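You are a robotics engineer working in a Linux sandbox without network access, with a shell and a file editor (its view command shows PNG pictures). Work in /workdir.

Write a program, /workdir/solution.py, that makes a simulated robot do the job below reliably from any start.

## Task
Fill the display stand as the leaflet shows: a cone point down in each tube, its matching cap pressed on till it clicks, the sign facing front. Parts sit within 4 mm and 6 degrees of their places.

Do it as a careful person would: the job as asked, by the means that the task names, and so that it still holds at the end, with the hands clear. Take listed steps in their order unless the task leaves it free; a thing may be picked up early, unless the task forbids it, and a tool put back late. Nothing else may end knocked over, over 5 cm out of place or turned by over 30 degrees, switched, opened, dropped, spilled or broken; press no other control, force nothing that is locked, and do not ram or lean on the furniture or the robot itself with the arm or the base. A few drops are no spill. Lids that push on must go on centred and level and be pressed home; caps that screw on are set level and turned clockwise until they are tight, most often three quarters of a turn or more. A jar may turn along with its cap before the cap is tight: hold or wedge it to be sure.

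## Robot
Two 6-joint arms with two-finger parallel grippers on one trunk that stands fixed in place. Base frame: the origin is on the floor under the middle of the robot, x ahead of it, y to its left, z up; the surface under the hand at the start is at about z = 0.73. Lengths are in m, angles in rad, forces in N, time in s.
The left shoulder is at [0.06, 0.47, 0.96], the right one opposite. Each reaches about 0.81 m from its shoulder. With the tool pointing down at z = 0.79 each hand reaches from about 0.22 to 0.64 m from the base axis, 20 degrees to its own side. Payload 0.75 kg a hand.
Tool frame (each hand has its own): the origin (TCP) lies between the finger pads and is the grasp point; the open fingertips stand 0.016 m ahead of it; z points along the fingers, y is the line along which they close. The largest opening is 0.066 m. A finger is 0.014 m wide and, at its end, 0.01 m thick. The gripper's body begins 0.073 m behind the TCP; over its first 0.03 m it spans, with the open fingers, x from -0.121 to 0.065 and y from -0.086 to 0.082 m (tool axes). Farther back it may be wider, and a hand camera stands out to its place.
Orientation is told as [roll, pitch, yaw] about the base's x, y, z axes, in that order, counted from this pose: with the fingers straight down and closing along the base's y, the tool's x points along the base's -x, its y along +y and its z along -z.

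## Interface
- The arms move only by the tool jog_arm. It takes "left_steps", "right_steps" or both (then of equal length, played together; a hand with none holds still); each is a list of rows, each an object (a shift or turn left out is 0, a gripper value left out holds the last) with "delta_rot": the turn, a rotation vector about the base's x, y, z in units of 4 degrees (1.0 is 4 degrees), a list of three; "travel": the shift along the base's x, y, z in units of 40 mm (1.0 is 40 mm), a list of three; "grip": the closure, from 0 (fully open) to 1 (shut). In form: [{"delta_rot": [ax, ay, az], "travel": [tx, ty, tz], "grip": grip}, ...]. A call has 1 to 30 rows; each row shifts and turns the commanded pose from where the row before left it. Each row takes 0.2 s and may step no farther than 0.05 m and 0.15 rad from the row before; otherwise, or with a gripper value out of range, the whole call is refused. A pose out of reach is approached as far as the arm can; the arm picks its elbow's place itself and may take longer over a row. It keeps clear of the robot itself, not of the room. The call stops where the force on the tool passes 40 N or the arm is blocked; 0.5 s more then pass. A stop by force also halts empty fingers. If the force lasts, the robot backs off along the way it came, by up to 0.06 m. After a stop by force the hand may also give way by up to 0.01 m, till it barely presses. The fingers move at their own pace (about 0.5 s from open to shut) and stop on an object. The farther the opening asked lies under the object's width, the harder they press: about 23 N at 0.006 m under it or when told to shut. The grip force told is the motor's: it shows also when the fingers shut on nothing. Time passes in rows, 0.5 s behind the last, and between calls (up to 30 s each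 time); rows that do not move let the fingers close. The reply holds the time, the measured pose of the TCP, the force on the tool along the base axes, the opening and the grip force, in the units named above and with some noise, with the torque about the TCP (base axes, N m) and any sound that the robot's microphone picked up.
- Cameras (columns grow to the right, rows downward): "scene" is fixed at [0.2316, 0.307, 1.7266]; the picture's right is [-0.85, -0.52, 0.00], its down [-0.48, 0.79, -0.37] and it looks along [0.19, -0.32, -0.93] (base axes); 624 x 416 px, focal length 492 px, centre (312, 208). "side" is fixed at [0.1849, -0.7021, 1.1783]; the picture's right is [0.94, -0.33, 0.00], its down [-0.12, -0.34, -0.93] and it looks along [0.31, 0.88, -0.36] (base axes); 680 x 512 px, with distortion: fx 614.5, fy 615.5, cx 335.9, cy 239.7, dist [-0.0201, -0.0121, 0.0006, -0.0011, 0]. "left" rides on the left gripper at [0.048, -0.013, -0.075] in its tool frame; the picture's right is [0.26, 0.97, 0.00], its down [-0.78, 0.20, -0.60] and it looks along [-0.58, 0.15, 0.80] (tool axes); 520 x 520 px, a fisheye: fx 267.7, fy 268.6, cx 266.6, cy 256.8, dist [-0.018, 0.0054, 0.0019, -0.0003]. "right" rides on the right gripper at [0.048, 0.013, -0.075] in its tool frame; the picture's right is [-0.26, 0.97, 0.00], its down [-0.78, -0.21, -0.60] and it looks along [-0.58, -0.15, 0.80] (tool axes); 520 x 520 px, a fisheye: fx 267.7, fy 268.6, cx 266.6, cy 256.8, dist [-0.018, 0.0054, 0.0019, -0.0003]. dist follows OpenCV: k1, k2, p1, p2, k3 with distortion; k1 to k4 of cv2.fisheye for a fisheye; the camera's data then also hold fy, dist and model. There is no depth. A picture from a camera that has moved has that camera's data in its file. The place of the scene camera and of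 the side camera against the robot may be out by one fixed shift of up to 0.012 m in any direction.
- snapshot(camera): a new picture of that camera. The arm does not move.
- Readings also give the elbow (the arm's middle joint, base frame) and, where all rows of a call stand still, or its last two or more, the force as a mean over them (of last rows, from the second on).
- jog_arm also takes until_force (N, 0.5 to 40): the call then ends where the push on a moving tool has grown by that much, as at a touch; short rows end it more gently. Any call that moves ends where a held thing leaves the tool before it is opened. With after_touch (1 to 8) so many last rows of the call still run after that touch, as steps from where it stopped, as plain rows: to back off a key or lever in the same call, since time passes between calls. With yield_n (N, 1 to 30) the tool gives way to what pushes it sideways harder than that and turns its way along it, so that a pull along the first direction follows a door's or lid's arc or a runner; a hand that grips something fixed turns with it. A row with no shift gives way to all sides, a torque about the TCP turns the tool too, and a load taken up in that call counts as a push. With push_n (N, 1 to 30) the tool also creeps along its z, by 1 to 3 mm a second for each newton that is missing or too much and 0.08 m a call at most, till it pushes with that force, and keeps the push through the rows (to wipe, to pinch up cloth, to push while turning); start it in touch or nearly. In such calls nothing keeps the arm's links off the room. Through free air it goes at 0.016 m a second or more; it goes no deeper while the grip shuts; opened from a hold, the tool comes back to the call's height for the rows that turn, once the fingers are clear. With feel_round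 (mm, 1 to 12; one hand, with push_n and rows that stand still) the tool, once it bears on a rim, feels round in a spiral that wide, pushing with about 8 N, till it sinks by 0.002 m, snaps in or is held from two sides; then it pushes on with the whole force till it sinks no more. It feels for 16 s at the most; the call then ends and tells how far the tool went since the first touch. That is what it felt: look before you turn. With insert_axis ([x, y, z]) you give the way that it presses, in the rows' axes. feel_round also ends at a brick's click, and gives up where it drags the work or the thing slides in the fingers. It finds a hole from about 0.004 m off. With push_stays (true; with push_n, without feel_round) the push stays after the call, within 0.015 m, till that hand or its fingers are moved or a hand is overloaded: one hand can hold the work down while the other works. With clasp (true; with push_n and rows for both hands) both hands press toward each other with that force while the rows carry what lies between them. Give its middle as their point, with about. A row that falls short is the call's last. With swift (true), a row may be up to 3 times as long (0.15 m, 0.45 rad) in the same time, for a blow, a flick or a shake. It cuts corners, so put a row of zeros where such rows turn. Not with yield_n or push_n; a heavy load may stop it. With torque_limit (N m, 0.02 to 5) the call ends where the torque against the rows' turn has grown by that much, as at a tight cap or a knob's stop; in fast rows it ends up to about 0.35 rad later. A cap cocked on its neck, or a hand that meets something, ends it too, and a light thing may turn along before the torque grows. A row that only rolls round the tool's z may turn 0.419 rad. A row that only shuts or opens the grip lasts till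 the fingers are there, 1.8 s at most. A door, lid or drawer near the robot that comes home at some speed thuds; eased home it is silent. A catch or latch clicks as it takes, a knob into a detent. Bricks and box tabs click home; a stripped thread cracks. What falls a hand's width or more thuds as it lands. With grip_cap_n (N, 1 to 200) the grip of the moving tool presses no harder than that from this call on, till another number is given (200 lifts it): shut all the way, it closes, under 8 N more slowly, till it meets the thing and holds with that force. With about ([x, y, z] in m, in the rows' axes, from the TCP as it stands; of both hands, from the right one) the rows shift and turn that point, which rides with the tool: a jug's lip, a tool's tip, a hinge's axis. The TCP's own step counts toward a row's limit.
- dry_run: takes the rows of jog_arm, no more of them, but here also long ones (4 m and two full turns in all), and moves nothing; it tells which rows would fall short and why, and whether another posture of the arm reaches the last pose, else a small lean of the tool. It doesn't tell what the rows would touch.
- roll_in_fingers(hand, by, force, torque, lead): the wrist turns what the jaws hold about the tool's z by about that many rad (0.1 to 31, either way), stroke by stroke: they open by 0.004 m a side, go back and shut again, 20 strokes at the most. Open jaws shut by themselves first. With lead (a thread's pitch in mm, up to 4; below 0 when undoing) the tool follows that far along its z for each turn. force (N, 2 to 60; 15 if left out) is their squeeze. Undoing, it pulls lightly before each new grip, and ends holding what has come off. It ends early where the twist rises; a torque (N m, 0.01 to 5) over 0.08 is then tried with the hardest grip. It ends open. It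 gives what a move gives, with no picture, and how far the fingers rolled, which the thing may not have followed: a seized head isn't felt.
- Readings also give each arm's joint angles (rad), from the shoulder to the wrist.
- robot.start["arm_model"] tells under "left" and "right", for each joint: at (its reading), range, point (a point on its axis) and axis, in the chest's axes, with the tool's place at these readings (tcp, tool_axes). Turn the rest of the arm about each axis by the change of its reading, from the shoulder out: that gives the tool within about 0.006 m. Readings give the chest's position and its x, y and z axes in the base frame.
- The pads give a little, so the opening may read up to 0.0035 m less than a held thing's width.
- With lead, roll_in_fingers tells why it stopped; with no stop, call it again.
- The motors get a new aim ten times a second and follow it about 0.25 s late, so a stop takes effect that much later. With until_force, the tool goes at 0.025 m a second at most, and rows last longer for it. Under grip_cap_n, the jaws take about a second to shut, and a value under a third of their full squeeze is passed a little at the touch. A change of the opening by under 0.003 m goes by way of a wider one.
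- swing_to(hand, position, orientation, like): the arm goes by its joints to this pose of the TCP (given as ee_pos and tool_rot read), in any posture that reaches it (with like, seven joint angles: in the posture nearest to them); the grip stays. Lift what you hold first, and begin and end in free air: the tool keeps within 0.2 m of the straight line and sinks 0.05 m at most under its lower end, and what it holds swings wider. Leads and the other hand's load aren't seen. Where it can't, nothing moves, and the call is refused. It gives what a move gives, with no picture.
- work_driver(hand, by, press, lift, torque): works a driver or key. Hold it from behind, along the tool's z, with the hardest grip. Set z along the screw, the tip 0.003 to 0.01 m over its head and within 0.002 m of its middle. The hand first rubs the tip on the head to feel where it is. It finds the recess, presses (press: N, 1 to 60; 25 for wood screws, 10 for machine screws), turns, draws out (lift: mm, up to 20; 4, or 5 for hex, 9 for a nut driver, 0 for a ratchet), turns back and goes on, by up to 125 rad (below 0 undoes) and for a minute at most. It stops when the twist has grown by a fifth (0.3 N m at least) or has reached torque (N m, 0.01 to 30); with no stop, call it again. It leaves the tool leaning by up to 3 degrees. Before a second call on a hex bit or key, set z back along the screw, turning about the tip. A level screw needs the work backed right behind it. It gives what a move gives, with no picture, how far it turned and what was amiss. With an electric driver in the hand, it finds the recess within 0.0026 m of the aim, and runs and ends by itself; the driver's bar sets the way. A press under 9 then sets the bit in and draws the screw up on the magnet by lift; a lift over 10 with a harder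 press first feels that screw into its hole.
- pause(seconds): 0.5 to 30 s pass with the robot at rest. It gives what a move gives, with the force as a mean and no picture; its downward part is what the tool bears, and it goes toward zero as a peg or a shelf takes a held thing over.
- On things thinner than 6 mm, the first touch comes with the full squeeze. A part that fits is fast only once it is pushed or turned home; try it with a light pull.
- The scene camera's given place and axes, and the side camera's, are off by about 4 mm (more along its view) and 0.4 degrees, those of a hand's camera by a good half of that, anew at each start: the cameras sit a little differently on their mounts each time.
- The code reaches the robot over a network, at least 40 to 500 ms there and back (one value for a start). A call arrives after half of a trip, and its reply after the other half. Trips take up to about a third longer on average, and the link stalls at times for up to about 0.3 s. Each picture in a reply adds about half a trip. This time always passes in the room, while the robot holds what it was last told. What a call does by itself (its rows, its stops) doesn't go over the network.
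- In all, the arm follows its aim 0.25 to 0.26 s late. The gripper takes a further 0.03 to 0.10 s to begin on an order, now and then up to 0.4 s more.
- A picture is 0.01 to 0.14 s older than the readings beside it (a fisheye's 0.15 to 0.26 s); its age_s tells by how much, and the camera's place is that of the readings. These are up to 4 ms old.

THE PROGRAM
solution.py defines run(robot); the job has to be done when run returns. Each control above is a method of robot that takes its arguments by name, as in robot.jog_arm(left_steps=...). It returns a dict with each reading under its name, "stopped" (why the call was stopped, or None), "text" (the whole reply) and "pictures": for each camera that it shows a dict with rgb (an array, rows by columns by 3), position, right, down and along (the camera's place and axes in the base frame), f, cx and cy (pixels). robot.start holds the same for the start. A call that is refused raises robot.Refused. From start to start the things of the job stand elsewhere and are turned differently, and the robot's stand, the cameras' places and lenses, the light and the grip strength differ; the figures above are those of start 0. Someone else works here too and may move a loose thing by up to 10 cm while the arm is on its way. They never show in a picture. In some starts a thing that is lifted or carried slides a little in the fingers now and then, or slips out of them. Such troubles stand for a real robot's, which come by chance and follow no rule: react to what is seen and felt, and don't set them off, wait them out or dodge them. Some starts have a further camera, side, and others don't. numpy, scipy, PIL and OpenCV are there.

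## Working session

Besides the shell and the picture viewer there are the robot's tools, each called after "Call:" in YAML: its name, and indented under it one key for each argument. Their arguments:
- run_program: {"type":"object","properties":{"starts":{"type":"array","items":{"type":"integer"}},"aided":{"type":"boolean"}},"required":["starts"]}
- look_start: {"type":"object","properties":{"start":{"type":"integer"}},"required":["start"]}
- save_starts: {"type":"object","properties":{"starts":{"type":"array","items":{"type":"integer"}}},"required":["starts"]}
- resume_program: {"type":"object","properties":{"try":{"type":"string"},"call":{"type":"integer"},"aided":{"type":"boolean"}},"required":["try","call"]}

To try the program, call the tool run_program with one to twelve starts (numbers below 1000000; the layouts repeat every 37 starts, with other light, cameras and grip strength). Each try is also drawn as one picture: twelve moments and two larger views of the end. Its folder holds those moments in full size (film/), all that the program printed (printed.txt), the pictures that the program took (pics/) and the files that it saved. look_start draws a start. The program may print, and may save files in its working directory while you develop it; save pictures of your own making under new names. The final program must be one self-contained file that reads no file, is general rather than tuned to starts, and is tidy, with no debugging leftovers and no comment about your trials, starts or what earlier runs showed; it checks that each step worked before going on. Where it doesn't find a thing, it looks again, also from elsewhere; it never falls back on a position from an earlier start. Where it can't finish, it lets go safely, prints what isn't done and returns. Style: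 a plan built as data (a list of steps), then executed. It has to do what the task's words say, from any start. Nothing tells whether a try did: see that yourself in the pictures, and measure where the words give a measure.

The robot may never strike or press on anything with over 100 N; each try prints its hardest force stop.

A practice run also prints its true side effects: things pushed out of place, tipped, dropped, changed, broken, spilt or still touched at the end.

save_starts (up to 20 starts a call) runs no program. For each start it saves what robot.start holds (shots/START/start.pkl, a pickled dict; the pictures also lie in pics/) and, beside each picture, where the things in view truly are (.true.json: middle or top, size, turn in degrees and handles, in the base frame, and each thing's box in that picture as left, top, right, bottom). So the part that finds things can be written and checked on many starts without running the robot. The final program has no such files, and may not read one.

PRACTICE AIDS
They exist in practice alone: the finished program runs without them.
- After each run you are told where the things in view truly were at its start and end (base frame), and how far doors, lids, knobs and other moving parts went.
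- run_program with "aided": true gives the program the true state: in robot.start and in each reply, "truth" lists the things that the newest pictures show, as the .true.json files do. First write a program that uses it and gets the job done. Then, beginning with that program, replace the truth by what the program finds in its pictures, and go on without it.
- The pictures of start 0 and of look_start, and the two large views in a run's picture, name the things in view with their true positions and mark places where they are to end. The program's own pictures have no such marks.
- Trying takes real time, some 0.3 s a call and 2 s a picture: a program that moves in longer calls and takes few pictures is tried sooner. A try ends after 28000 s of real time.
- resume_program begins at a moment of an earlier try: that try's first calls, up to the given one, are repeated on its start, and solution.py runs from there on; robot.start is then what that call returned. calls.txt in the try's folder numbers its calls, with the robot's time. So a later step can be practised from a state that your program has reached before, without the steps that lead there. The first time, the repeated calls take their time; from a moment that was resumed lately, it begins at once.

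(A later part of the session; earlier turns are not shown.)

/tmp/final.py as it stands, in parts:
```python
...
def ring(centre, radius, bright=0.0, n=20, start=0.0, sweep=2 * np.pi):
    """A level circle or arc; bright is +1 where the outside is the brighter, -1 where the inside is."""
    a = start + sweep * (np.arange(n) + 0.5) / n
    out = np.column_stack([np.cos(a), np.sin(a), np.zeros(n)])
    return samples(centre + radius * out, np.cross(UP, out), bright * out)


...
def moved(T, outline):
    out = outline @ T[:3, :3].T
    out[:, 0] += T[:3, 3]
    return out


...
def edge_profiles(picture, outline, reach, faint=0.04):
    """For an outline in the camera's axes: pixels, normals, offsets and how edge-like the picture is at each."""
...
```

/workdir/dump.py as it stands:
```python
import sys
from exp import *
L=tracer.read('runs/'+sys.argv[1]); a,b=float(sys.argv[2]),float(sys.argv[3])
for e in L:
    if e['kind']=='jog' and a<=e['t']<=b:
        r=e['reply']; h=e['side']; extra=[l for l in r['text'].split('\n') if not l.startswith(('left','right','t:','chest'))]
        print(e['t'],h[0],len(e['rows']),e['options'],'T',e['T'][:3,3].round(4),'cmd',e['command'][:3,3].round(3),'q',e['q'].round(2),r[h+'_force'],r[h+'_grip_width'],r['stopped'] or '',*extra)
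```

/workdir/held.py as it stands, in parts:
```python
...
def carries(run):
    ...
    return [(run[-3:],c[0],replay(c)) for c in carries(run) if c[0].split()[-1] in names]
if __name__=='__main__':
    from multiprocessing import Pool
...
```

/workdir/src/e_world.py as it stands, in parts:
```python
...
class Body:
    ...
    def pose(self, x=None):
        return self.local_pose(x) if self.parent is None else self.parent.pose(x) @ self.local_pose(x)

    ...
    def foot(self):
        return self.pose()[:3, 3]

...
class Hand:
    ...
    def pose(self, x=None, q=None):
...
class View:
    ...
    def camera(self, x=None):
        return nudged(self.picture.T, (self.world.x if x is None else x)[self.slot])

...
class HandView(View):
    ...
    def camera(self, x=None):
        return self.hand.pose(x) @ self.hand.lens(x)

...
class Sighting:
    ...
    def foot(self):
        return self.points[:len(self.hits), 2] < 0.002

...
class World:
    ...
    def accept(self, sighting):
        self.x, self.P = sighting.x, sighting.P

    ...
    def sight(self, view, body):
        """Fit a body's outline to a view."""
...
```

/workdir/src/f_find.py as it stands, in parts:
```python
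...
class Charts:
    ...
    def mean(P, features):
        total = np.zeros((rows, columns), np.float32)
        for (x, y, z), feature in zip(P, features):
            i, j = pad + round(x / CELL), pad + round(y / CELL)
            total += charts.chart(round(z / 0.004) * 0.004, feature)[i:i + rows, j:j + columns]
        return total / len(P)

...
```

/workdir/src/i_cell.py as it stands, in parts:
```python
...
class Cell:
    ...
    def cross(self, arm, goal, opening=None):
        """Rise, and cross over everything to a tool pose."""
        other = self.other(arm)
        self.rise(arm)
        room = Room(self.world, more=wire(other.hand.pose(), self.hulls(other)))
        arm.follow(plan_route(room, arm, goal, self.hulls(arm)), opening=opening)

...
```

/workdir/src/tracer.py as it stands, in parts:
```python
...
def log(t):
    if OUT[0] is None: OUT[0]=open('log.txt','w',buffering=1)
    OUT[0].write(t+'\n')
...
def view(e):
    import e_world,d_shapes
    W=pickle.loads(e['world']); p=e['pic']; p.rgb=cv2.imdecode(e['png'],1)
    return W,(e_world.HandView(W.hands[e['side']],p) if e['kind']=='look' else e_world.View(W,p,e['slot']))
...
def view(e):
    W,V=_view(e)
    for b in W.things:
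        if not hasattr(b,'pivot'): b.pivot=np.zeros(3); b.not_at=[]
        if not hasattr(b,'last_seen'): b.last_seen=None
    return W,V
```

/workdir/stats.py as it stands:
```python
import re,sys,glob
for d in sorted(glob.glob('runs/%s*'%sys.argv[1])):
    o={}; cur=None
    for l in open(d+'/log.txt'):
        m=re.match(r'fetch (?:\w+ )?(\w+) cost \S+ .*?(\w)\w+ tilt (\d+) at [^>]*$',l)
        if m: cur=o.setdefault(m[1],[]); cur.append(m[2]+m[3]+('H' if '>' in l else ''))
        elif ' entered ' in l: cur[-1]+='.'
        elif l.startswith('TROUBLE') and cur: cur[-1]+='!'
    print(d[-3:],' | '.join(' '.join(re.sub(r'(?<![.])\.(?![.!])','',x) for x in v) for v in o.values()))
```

View /workdir/v/m.png

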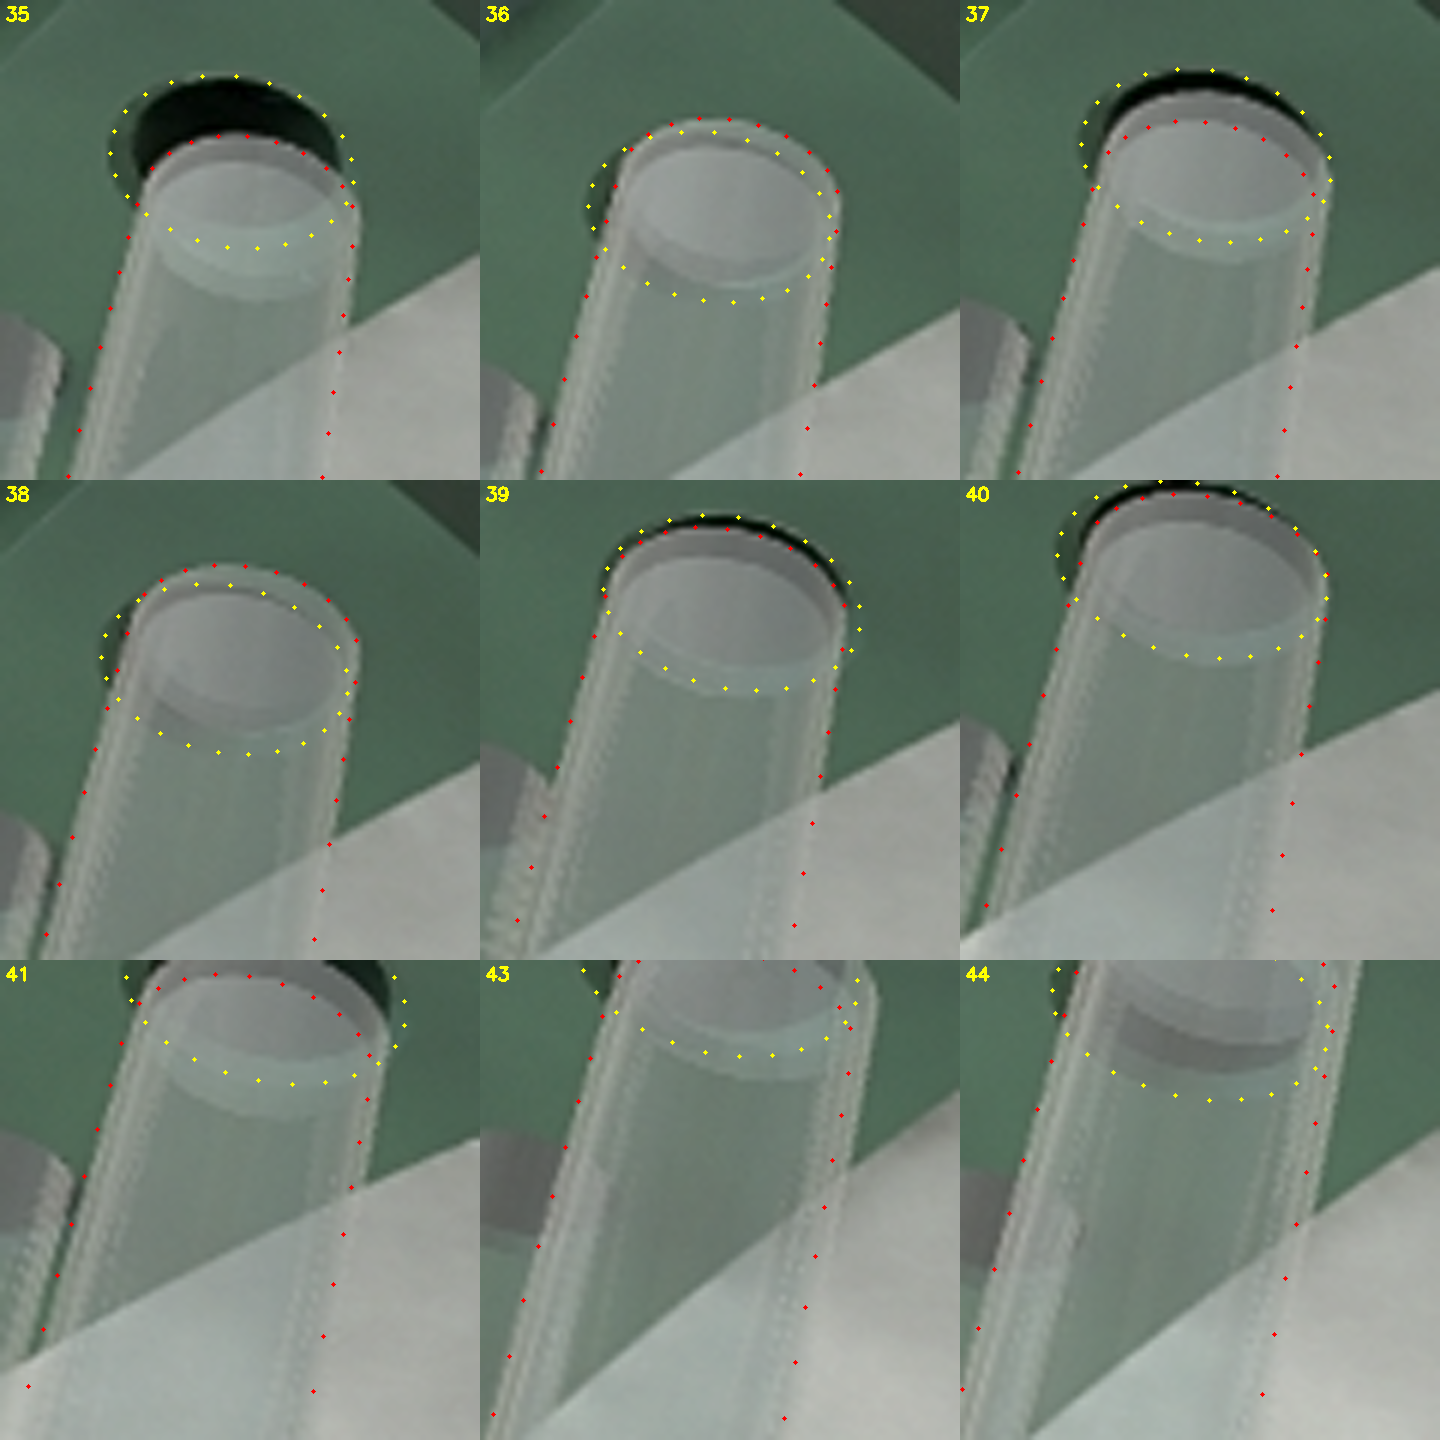

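```bash
cd /workdir; cat > t65.py <<'E'
import glob,re,numpy as np
for run in sorted(glob.glob('runs/020*')+glob.glob('runs/021*')):
    k=0
    for l in open(run+'/log.txt'):
        if l.startswith('fetch tube'): tilt=l.split('tilt ')[-1].split()[0]; k=0; S=''
        if l.startswith('tube entered'):
            o,a,s=[np.array(v.split(),float) for v in re.findall(r'\[(.*?)\]',l)]; k+=1
            u=s/np.linalg.norm(s); v=np.cross([0,0,1],u)
            S+=' | %.1f,%.1f h%.1f (as %.1f,%.1f)'%(o@u,o@v,o[2],a@u,a@v)
            if (o[2]<20 and k>1) or k==7: print(run[5:8],run[-3:],'tilt',tilt,'sl %.2f'%np.linalg.norm(s),S[:200])
E
python t65.py; python dump.py 021_start134 289 302 | cut -c1-200; python stats.py 021 | cut -c1-170
```

```text
020 118 tilt 10 sl 0.33  | -6.1,0.3 h25.6 (as 0.8,-0.2) | -0.9,-0.1 h14.1 (as 2.1,-0.2)
020 121 tilt 30 sl 0.54  | -5.7,3.4 h25.6 (as 1.3,-0.4) | -6.7,1.7 h23.1 (as 2.6,-0.5) | -1.0,-0.7 h13.9 (as 0.0,-0.4)
020 123 tilt 25 sl 0.53  | -7.3,0.4 h25.7 (as 1.0,-0.2) | -0.4,0.5 h14.4 (as 2.3,-0.2)
020 123 tilt 35 sl 0.61  | -4.5,-0.3 h20.4 (as 0.9,-0.1) | -0.2,-0.5 h14.8 (as 2.3,-0.1)
020 124 tilt 45 sl 0.70  | -7.9,-0.0 h26.9 (as 0.8,-0.2) | -0.4,-0.5 h14.7 (as 2.1,-0.1)
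020 124 tilt 30 sl 0.53  | -8.2,2.2 h25.9 (as 0.9,-0.2) | -6.1,2.0 h25.6 (as 2.2,-0.1) | -1.8,0.3 h15.6 (as -0.5,-0.2)
020 131 tilt 15 sl 0.39  | -7.7,1.1 h31.1 (as 1.1,-0.2) | 0.7,-1.2 h12.5 (as 2.4,-0.2)
020 131 tilt 15 sl 0.36  | -5.9,1.1 h25.7 (as 1.0,-0.1) | -0.5,-1.1 h12.6 (as 2.3,-0.1)
020 134 tilt 40 sl 0.70  | -5.4,0.4 h24.8 (as 0.8,-0.1) | -0.7,-0.2 h13.0 (as 2.1,-0.1)
020 134 tilt 35 sl 0.61  | -4.6,1.0 h23.8 (as 0.9,-0.1) | -0.7,-0.0 h14.6 (as 2.2,-0.2)
020 134 tilt 44 sl 0.70  | -5.8,-1.8 h26.3 (as 0.8,0.1) | -0.8,-0.3 h16.3 (as 2.1,0.1)
020 134 tilt 50 sl 0.70  | -11.1,2.7 h40.5 (as 0.7,0.0) | -4.0,3.2 h32.4 (as 2.0,-0.0) | -6.0,3.1 h32.3 (as -0.6,-0.1) | -4.4,2.7 h28.6 (as 3.3,-0.0) | -3.9,2.5 h26.3 (as 0.7,1.2) | -3.0,0.1 h26.3 (as 0.8,-1.2) | -5.4,-0.1 h
020 145 tilt 10 sl 0.32  | -5.2,-0.3 h21.1 (as 0.9,-0.2) | -5.5,1.1 h23.6 (as 2.2,-0.2) | -9.0,1.8 h25.1 (as -0.4,-0.2) | -2.1,0.9 h16.0 (as 3.5,-0.3)
020 145 tilt 10 sl 0.32  | -7.6,0.1 h24.3 (as 1.0,-0.1) | -9.8,-0.3 h27.7 (as 2.3,-0.0) | -8.9,0.9 h23.9 (as -0.3,-0.1) | -2.3,0.2 h13.5 (as 3.6,-0.1)
020 145 tilt 15 sl 0.37  | -8.3,1.1 h24.8 (as 0.9,-0.2) | -5.7,-0.1 h25.4 (as 2.2,-0.3) | -2.4,-0.1 h15.2 (as -0.4,-0.2)
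020 148 tilt 20 sl 0.42  | -7.8,0.3 h25.2 (as 0.9,-0.2) | -9.0,0.9 h27.6 (as 2.2,-0.2) | -9.9,1.4 h26.4 (as -0.5,-0.2) | -1.3,-0.2 h14.5 (as 3.5,-0.2)
020 148 tilt 15 sl 0.35  | -7.3,1.0 h25.1 (as 0.8,-0.2) | -0.9,-0.6 h14.7 (as 2.2,-0.2)
020 148 tilt 15 sl 0.35  | -8.7,0.7 h24.9 (as 1.0,-0.1) | 0.1,-1.1 h14.9 (as 2.2,-0.1)
021 132 tilt 35 sl 0.63  | -8.1,1.5 h25.3 (as 0.8,-0.2) | -5.5,0.3 h24.4 (as 2.1,-0.2) | -7.1,-0.4 h25.2 (as -0.5,-0.2) | -5.3,-0.5 h23.6 (as 3.3,-0.2) | -5.6,0.5 h23.7 (as 0.8,0.9) | -6.9,-0.6 h25.2 (as 0.8,-1.4) | -9.0,0.3
021 134 tilt 35 sl 0.58  | -8.3,1.2 h26.1 (as 0.9,-0.1) | 1.4,-0.5 h11.1 (as 2.2,-0.0)
021 134 tilt 50 sl 0.70  | -6.0,-0.6 h26.0 (as 0.7,-0.2) | -3.8,-0.6 h25.4 (as 2.1,-0.2) | -6.3,-0.4 h25.3 (as -0.5,-0.2) | -5.1,-0.2 h26.0 (as 3.3,-0.2) | -6.6,0.1 h30.2 (as 0.8,1.1) | -6.0,-1.6 h30.6 (as 0.7,-1.4) | -7.4,-
021 134 tilt 63 sl 0.70  | -5.4,-1.4 h28.4 (as 0.7,-0.2) | -4.2,-1.6 h28.6 (as 2.0,-0.1) | -6.7,-1.5 h28.5 (as -0.6,-0.2) | -5.3,-1.9 h28.8 (as 3.3,-0.2) | -4.5,-0.9 h29.1 (as 0.7,1.0) | -5.6,-2.4 h29.3 (as 0.7,-1.4) | -5.8,
021 134 tilt 76 sl 0.70  | -3.8,-2.7 h29.5 (as 0.6,-0.1) | -4.1,-2.6 h30.8 (as 1.9,-0.1) | -3.9,0.1 h28.4 (as -0.7,-0.2) | -4.9,-1.2 h30.5 (as 3.3,-0.1) | -3.1,0.4 h29.6 (as 0.7,1.1) | -1.6,-0.8 h30.7 (as 0.6,-1.3) | 4.5,1.8
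021 134 tilt 102 sl 0.70  | -5.2,0.9 h33.4 (as 0.4,-0.0) | -5.9,-0.0 h33.9 (as 1.6,0.1) | -5.2,0.4 h34.7 (as -0.9,0.1) | 0.2,-0.2 h35.5 (as 3.0,0.1) | 1.2,2.8 h37.4 (as 0.4,1.2) | 4.3,2.2 h37.9 (as 0.4,-1.2) | -0.4,0.1 h45.2 
021 149 tilt 15 sl 0.37  | -8.6,0.9 h25.6 (as 0.9,-0.2) | -1.0,0.4 h14.9 (as 2.2,-0.2)
021 149 tilt 15 sl 0.37  | -6.4,-0.1 h25.9 (as 0.9,-0.2) | -6.3,-0.5 h26.4 (as 2.2,-0.3) | -8.5,0.8 h25.6 (as -0.4,-0.2) | -5.4,0.1 h18.4 (as 3.5,-0.3)
021 150 tilt 45 sl 0.70  | -5.5,0.4 h24.8 (as 0.7,-0.1) | -2.7,-0.4 h16.5 (as 2.1,-0.2)
021 150 tilt 40 sl 0.61  | -6.1,-0.3 h25.2 (as 0.8,-0.1) | -1.0,-1.0 h13.8 (as 2.1,-0.1)
021 151 tilt 15 sl 0.38  | -9.8,1.7 h25.7 (as 1.2,-0.3) | 0.4,-0.7 h12.3 (as 2.5,-0.3)
021 152 tilt 35 sl 0.58  | -6.2,0.6 h25.2 (as 0.9,-0.0) | -1.3,0.9 h15.4 (as 2.1,-0.0)
021 152 tilt 25 sl 0.47  | -5.3,1.7 h25.1 (as 0.9,-0.1) | -0.2,0.4 h13.8 (as 2.1,-0.1)
021 152 tilt 20 sl 0.42  | -6.1,0.7 h26.0 (as 1.0,-0.1) | 0.2,0.7 h13.6 (as 2.3,-0.1)
021 154 tilt 25 sl 0.48  | -6.4,1.6 h24.5 (as 1.1,-0.3) | 0.1,-0.8 h13.5 (as 2.4,-0.3)
021 157 tilt 15 sl 0.36  | -6.1,0.8 h25.5 (as 0.9,-0.3) | -0.7,0.4 h12.8 (as 2.2,-0.3)
021 157 tilt 20 sl 0.42  | -3.7,0.8 h20.9 (as 0.8,-0.3) | -4.1,0.7 h24.6 (as 2.2,-0.2) | -8.6,0.8 h26.7 (as -0.5,-0.3) | -1.0,0.9 h15.1 (as 3.5,-0.2)
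021 157 tilt 15 sl 0.37  | -5.7,1.5 h23.9 (as 0.8,-0.3) | 0.4,-0.2 h12.9 (as 2.1,-0.2)
021 159 tilt 25 sl 0.50  | -5.5,1.2 h25.0 (as 0.9,-0.3) | -5.6,0.7 h24.7 (as 2.2,-0.3) | -8.3,1.3 h25.3 (as -0.4,-0.3) | -5.6,1.5 h25.0 (as 3.5,-0.2) | -2.1,-0.1 h14.6 (as 0.9,1.0)
290.2 l 9 {} T [0.5898 0.0472 0.9111] cmd [0.585 0.04  0.914] q [-0.58  0.78 -0.47 -0.72  0.58  1.  ] [1.3, -2.4, 3.9] 0.0178 
294.9 l 14 {} T [0.5957 0.0386 0.8944] cmd [0.588 0.032 0.885] q [-0.59  0.84 -0.49 -0.79  0.54  1.05] [4.1, -1.9, 10.1] 0.0181 
296.7 l 5 {} T [0.5875 0.0488 0.9087] cmd [0.583 0.041 0.941] q [-0.58  0.78 -0.44 -0.75  0.57  1.03] [13.4, -8.5, -4.9] 0.0181 
301.1 l 14 {} T [0.5946 0.0401 0.8935] cmd [0.586 0.031 0.885] q [-0.58  0.82 -0.44 -0.93  0.51  1.19] [0.2, 0.1, 8.9] 0.0181 
121 l15 l15 l20 l20 l25 l30 | l30 r25 r20 l40 l35 r30 | l0 l0 r15 l20.. l20 l15 | r0....
132 l35.......! l44 l30 l20 l30 l25 l15 | l50 l35 r35 r45 l40 r25 | l30 l20 l10 l20 l15 l5 | l55H
134 l50 l40 l35.. r40H l55 l50.......! l63.......! l76.......! l102.......! l45H!!!!!!
149 l15.. l15.... l15 l25 l15 l15 | r30 r25 r25 r30 r15 r25 | l5 l0 l0 l15 l20 l5 | l50H
150 l45.. l40.. l30 l55 l45 l40! l40 | r50 r40 r35 r60 r50 r40 | l40! l40 l30 l20 l50.. l40 l30 | r5
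151 l10 l15 l10 l10 l15.. l15 | l20 l20 l20 l30 l25 l30 | l0 l0.. l0 l0 l0 l0 | r25
152 l35.. l25.. l20.. l40 l30! l30! l30! l30! l30!
153 l10 l10 l15 l15 l10 l15 | r45 r40 r35 r35 r30 r25 | l0 l0 l0 l20 l10 l0 | l50H
154 l15 l15 l15 l15 l20 l25.. | l35 l25 l30 l50 l30 l35 | l0 l0 l10 l5 l0.. l5 | r25
156 l35 l30 l20 l30 l25 l15 | r15 r15 r10 r25 r25 r20 | r30 l20 l10 l25..... l20 l10 | r0..
157 l15.. l15 l10 l20.... l20 l15.. | r30 r20 r10 r30 r15 r10 | l0 l0 l0 l10 l0 l5 | r0
159 l20 l10 l15 l25..... l20 l15 | r20 r10 r10 r25 r15 r10 | l10! l10.......! l10 l0..... l0 l15 l15 l15... | r50
```

```bash
cd /workdir; cat > t66.py <<'E'
import glob,re,numpy as np
for run in sorted(glob.glob('runs/019*')+glob.glob('runs/020*')+glob.glob('runs/021*')):
    k=0
    for l in open(run+'/log.txt'):
        if l.startswith('fetch'): tilt=l.split('tilt ')[-1].split()[0]; k=0; S=''
        if 'cap entered' in l:
            o,a=[np.array(v.split(),float) for v in re.findall(r'\[(.*?)\]',l)][:2]; k+=1
            if k==1: u=a/np.linalg.norm(a); v=np.cross([0,0,1],u)
            S+=' | %.1f,%.1f h%.1f (as %.1f,%.1f)'%(o@u,o@v,o[2],a@u,a@v)
            if (o[2]<5.5 and k>1) or k==7: print(run[5:8],run[-3:],'tilt',tilt,S[:230])
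E
python t66.py; cat > t67.py <<'E'
from held import *
import builtins
builtins.trace=lambda *a,**k:None
Z=np.arange(0,.0061,.0005); Rr=np.arange(.0065,.0096,.00025)
def job(run):
    out=[]
    for c in carries(run):
        if c[0]!='tube' or len(c[2])<2: continue
        t,e=c[2][1]; W,V=tracer.view(e); b=W.things[c[1]]; s=W.sight(V,b)
        if s.share<.88 or not s.foot.any() or s.hits[s.foot].mean()<.95: continue
        W.accept(s); T=inv(V.camera())@b.pose(); eye=inv(T)[:3,3]; tw=np.arctan2(eye[1],eye[0]); M=np.zeros((4,len(Z),len(Rr)))
        for i,z in enumerate(Z):
            for j,r in enumerate(Rr):
                o=moved(T,ring(z*UP,r,-1,n=24,start=tw-np.pi/4)); _,_,off,steep,st=edge_profiles(V.picture,o,0,.015)
                M[:,i,j]=(steep[:,4]).reshape(4,6).mean(1)
        out.append(M)
    return out
if __name__=='__main__':
    from multiprocessing import Pool
    R=np.array(sum(Pool(2).map(job,sorted(glob.glob('runs/021*'))),[])); print(R.shape); M=np.median(R,0)
    np.set_printoptions(linewidth=200); print('r',Rr*1000)
    for name,m in (('toward',M[0]),('sides',(M[1]+M[3])/2),('away',M[2])): print(name); print(np.c_[Z*1000,m].round(1))
E
python t67.py
```

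```text
019 100 tilt 20  | -1.3,-0.1 h9.2 (as 0.4,-0.0) | -0.6,0.3 h9.1 (as 1.4,0.0) | -0.5,0.6 h8.9 (as 0.4,-1.0) | 1.1,0.8 h2.4 (as 0.4,1.0)
019 101 tilt 0  | -3.0,-1.2 h8.0 (as 0.4,0.0) | 0.9,-0.2 h1.2 (as 1.3,0.2)
019 102 tilt 10  | -2.8,-0.3 h7.7 (as 0.4,0.0) | -1.6,0.7 h4.6 (as 1.4,0.0)
019 104 tilt 52  | -2.1,-1.7 h10.9 (as 0.5,0.0) | -0.1,-0.7 h2.4 (as 1.5,-0.1)
020 124 tilt 40  | -1.2,-0.2 h8.6 (as 0.4,-0.0) | -1.9,-0.9 h3.5 (as 1.6,-0.1)
020 124 tilt 30  | -1.8,-1.1 h8.9 (as 0.4,-0.0) | 0.6,0.4 h2.2 (as 1.7,0.1)
020 129 tilt 0  | -2.2,1.0 h8.1 (as 0.2,-0.0) | -3.0,-0.1 h9.4 (as 1.5,0.5) | -2.1,-0.0 h6.6 (as -0.9,-0.4) | -3.5,-1.5 h8.6 (as 2.7,1.0) | 0.2,-1.4 h1.7 (as -0.2,1.1)
020 129 tilt 5  | -2.4,-0.6 h8.6 (as 0.4,-0.0) | -3.5,-0.8 h8.0 (as 1.7,0.4) | 0.2,0.6 h2.7 (as -0.8,-0.4)
020 145 tilt 25  | -3.4,-0.2 h8.3 (as 0.6,0.0) | -0.5,2.1 h2.4 (as 2.0,-0.3)
020 147 tilt 10  | -1.8,0.1 h7.8 (as 0.4,0.0) | -2.4,0.5 h8.0 (as 1.6,0.2) | -0.6,-0.6 h5.6 (as -1.0,-0.2) | 0.3,-0.1 h2.1 (as 3.0,0.4)
020 148 tilt 10  | -4.5,0.7 h8.7 (as 0.4,0.0) | 0.5,0.2 h1.9 (as 1.7,0.3)
021 121 tilt 20  | -3.4,-1.2 h9.4 (as 0.6,0.0) | 1.3,0.1 h1.6 (as 1.8,0.3)
021 150 tilt 50  | -2.3,0.6 h9.2 (as 0.3,0.0) | -0.1,-0.3 h2.5 (as 1.6,-0.1)
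021 151 tilt 0  | -2.2,0.2 h6.1 (as 0.5,-0.0) | -0.0,-0.4 h1.3 (as 1.6,-0.5)
021 154 tilt 0  | -2.2,-0.3 h6.0 (as 0.4,0.0) | -0.8,0.4 h1.9 (as 1.4,0.7)
021 156 tilt 25  | -1.7,0.4 h8.7 (as 0.4,-0.0) | -2.8,0.8 h9.3 (as 1.8,-0.1) | -3.3,1.6 h8.6 (as -0.8,0.0) | -1.9,-0.5 h9.2 (as 3.0,-0.1) | 0.5,0.9 h2.2 (as 0.5,1.2)
021 159 tilt 10  | -2.4,-0.6 h7.3 (as 0.4,-0.0) | -2.0,-1.0 h7.8 (as 1.5,0.9) | -3.0,0.7 h7.0 (as -0.7,-0.8) | -1.6,-1.0 h7.9 (as 2.5,1.6) | -0.8,-0.9 h7.7 (as -0.4,1.0) | -1.3,0.2 h7.7 (as 1.1,-0.9) | -2.0,-0.7 h8.6 (as -1.7,-1.5)
021 159 tilt 0  | -2.1,0.9 h8.3 (as 0.3,0.0) | -2.0,-1.0 h8.2 (as 1.2,0.9) | -3.2,0.8 h7.3 (as -0.5,-1.0) | -1.8,-1.2 h8.2 (as 2.1,1.8) | 0.9,-0.4 h0.5 (as -0.6,0.7)
021 159 tilt 15  | -2.5,-0.4 h8.0 (as 0.5,-0.0) | -2.8,-0.4 h8.3 (as 1.8,0.3) | -0.7,0.9 h2.4 (as -0.7,-0.3)
(30, 4, 13, 13)
r [6.5  6.75 7.   7.25 7.5  7.75 8.   8.25 8.5  8.75 9.   9.25 9.5 ]
toward
[[ 0.   2.3  4.   5.2  6.2  6.1  5.5  5.3  6.3 10.  14.2 19.  24.6 25. ]
 [ 0.5  1.4  2.8  4.5  5.4  6.7  6.   5.3  5.4  6.8 11.2 15.9 19.2 25. ]
 [ 1.   0.8  1.8  3.4  4.8  5.9  6.6  5.7  5.2  5.6  7.9 12.8 17.3 20.1]
 [ 1.5  0.4  1.   2.3  3.9  5.1  6.6  6.5  5.8  5.4  6.3  9.  14.  18.6]
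 [ 2.   0.3  0.6  1.3  2.9  4.4  5.7  6.6  6.5  5.8  5.8  7.2 10.7 14.8]
 [ 2.5  0.2  0.3  0.7  1.8  3.4  4.8  6.4  6.5  6.6  5.9  6.1  8.6 12.5]
 [ 3.   0.1  0.2  0.4  1.   2.2  3.9  5.5  6.6  6.5  6.7  6.1  7.  10.2]
 [ 3.5  0.   0.1  0.2  0.5  1.3  2.8  4.4  6.1  6.5  6.6  6.9  6.5  8.3]
 [ 4.   0.   0.1  0.1  0.3  0.7  1.7  3.1  5.1  6.3  6.5  6.7  7.1  7.2]
 [ 4.5  0.   0.   0.1  0.1  0.4  0.9  2.1  3.7  5.5  6.3  6.6  7.   7.1]
 [ 5.   0.   0.   0.   0.1  0.2  0.5  1.2  2.5  3.9  5.7  6.3  6.7  7.6]
 [ 5.5  0.   0.   0.   0.1  0.1  0.2  0.5  1.6  2.9  4.2  6.   6.4  6.5]
 [ 6.   0.   0.   0.   0.   0.1  0.1  0.3  0.7  1.8  3.2  4.6  6.1  6.4]]
sides
[[ 0.   0.   0.1  0.2  0.3  0.4  0.7  1.3  2.3  4.6  8.8 13.7 18.3 20.7]
 [ 0.5  0.   0.   0.1  0.2  0.3  0.6  1.1  2.1  4.2  8.1 13.  17.5 20.5]
 [ 1.   0.   0.   0.   0.1  0.3  0.5  0.9  1.9  3.8  7.5 12.2 17.1 20. ]
 [ 1.5  0.   0.   0.   0.1  0.2  0.4  0.8  1.7  3.5  7.1 11.7 16.6 19.8]
 [ 2.   0.   0.   0.   0.1  0.1  0.3  0.6  1.5  3.4  6.6 11.2 15.8 19.5]
 [ 2.5  0.   0.   0.   0.1  0.1  0.2  0.5  1.3  3.2  6.3 10.6 15.2 19. ]
 [ 3.   0.   0.   0.1  0.1  0.1  0.1  0.4  1.2  3.   6.2 10.2 14.7 18.4]
 [ 3.5  0.   0.   0.1  0.1  0.   0.1  0.3  1.1  2.9  6.2  9.9 14.3 17.8]
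 [ 4.   0.1  0.1  0.1  0.1  0.   0.   0.2  0.9  2.8  5.9  9.7 14.  17.4]
 [ 4.5  0.1  0.1  0.1  0.   0.   0.   0.2  0.8  2.6  5.6  9.5 13.8 17.1]
 [ 5.   0.1  0.1  0.1  0.   0.   0.   0.1  0.7  2.5  5.4  9.3 13.5 16.8]
 [ 5.5  0.1  0.1  0.   0.   0.   0.   0.1  0.7  2.4  5.2  9.1 13.3 16.5]
 [ 6.   0.1  0.1  0.   0.   0.   0.   0.1  0.6  2.4  5.1  9.  13.  16.3]]
away
[[0.  0.1 0.1 0.2 0.3 0.3 0.7 0.9 0.9 0.7 0.7 0.9 1.  1.1]
 [0.5 0.2 0.2 0.2 0.3 0.7 0.9 0.8 0.6 0.7 0.9 1.1 1.2 1.3]
 [1.  0.2 0.2 0.3 0.6 0.8 0.7 0.7 0.8 0.9 1.1 1.2 1.3 1. ]
 [1.5 0.2 0.3 0.5 0.8 0.7 0.8 0.9 1.  1.2 1.4 1.4 1.1 0.7]
 [2.  0.2 0.4 0.8 0.7 0.7 0.9 1.  1.2 1.6 1.4 1.1 0.8 0.8]
 [2.5 0.4 0.7 0.7 0.8 1.  1.  1.3 1.7 1.5 1.2 0.8 0.7 0.6]
 [3.  0.7 0.7 0.9 1.2 1.1 1.3 1.8 1.6 1.2 0.9 0.7 0.6 0.4]
 [3.5 0.8 1.  1.2 1.2 1.5 1.8 1.7 1.2 0.9 0.7 0.6 0.4 0.2]
 [4.  1.2 1.3 1.3 1.7 1.8 1.8 1.4 1.  0.7 0.6 0.5 0.3 0.2]
 [4.5 1.4 1.4 1.8 1.8 1.9 1.5 1.1 0.7 0.6 0.5 0.3 0.2 0.1]
 [5.  1.5 1.8 1.7 1.9 1.5 1.2 0.7 0.6 0.5 0.3 0.1 0.1 0.1]
 [5.5 1.9 1.8 1.9 1.6 1.3 0.8 0.5 0.5 0.2 0.1 0.1 0.1 0.1]
 [6.  1.8 1.9 1.7 1.4 0.9 0.5 0.5 0.3 0.1 0.1 0.1 0.1 0.1]]
```

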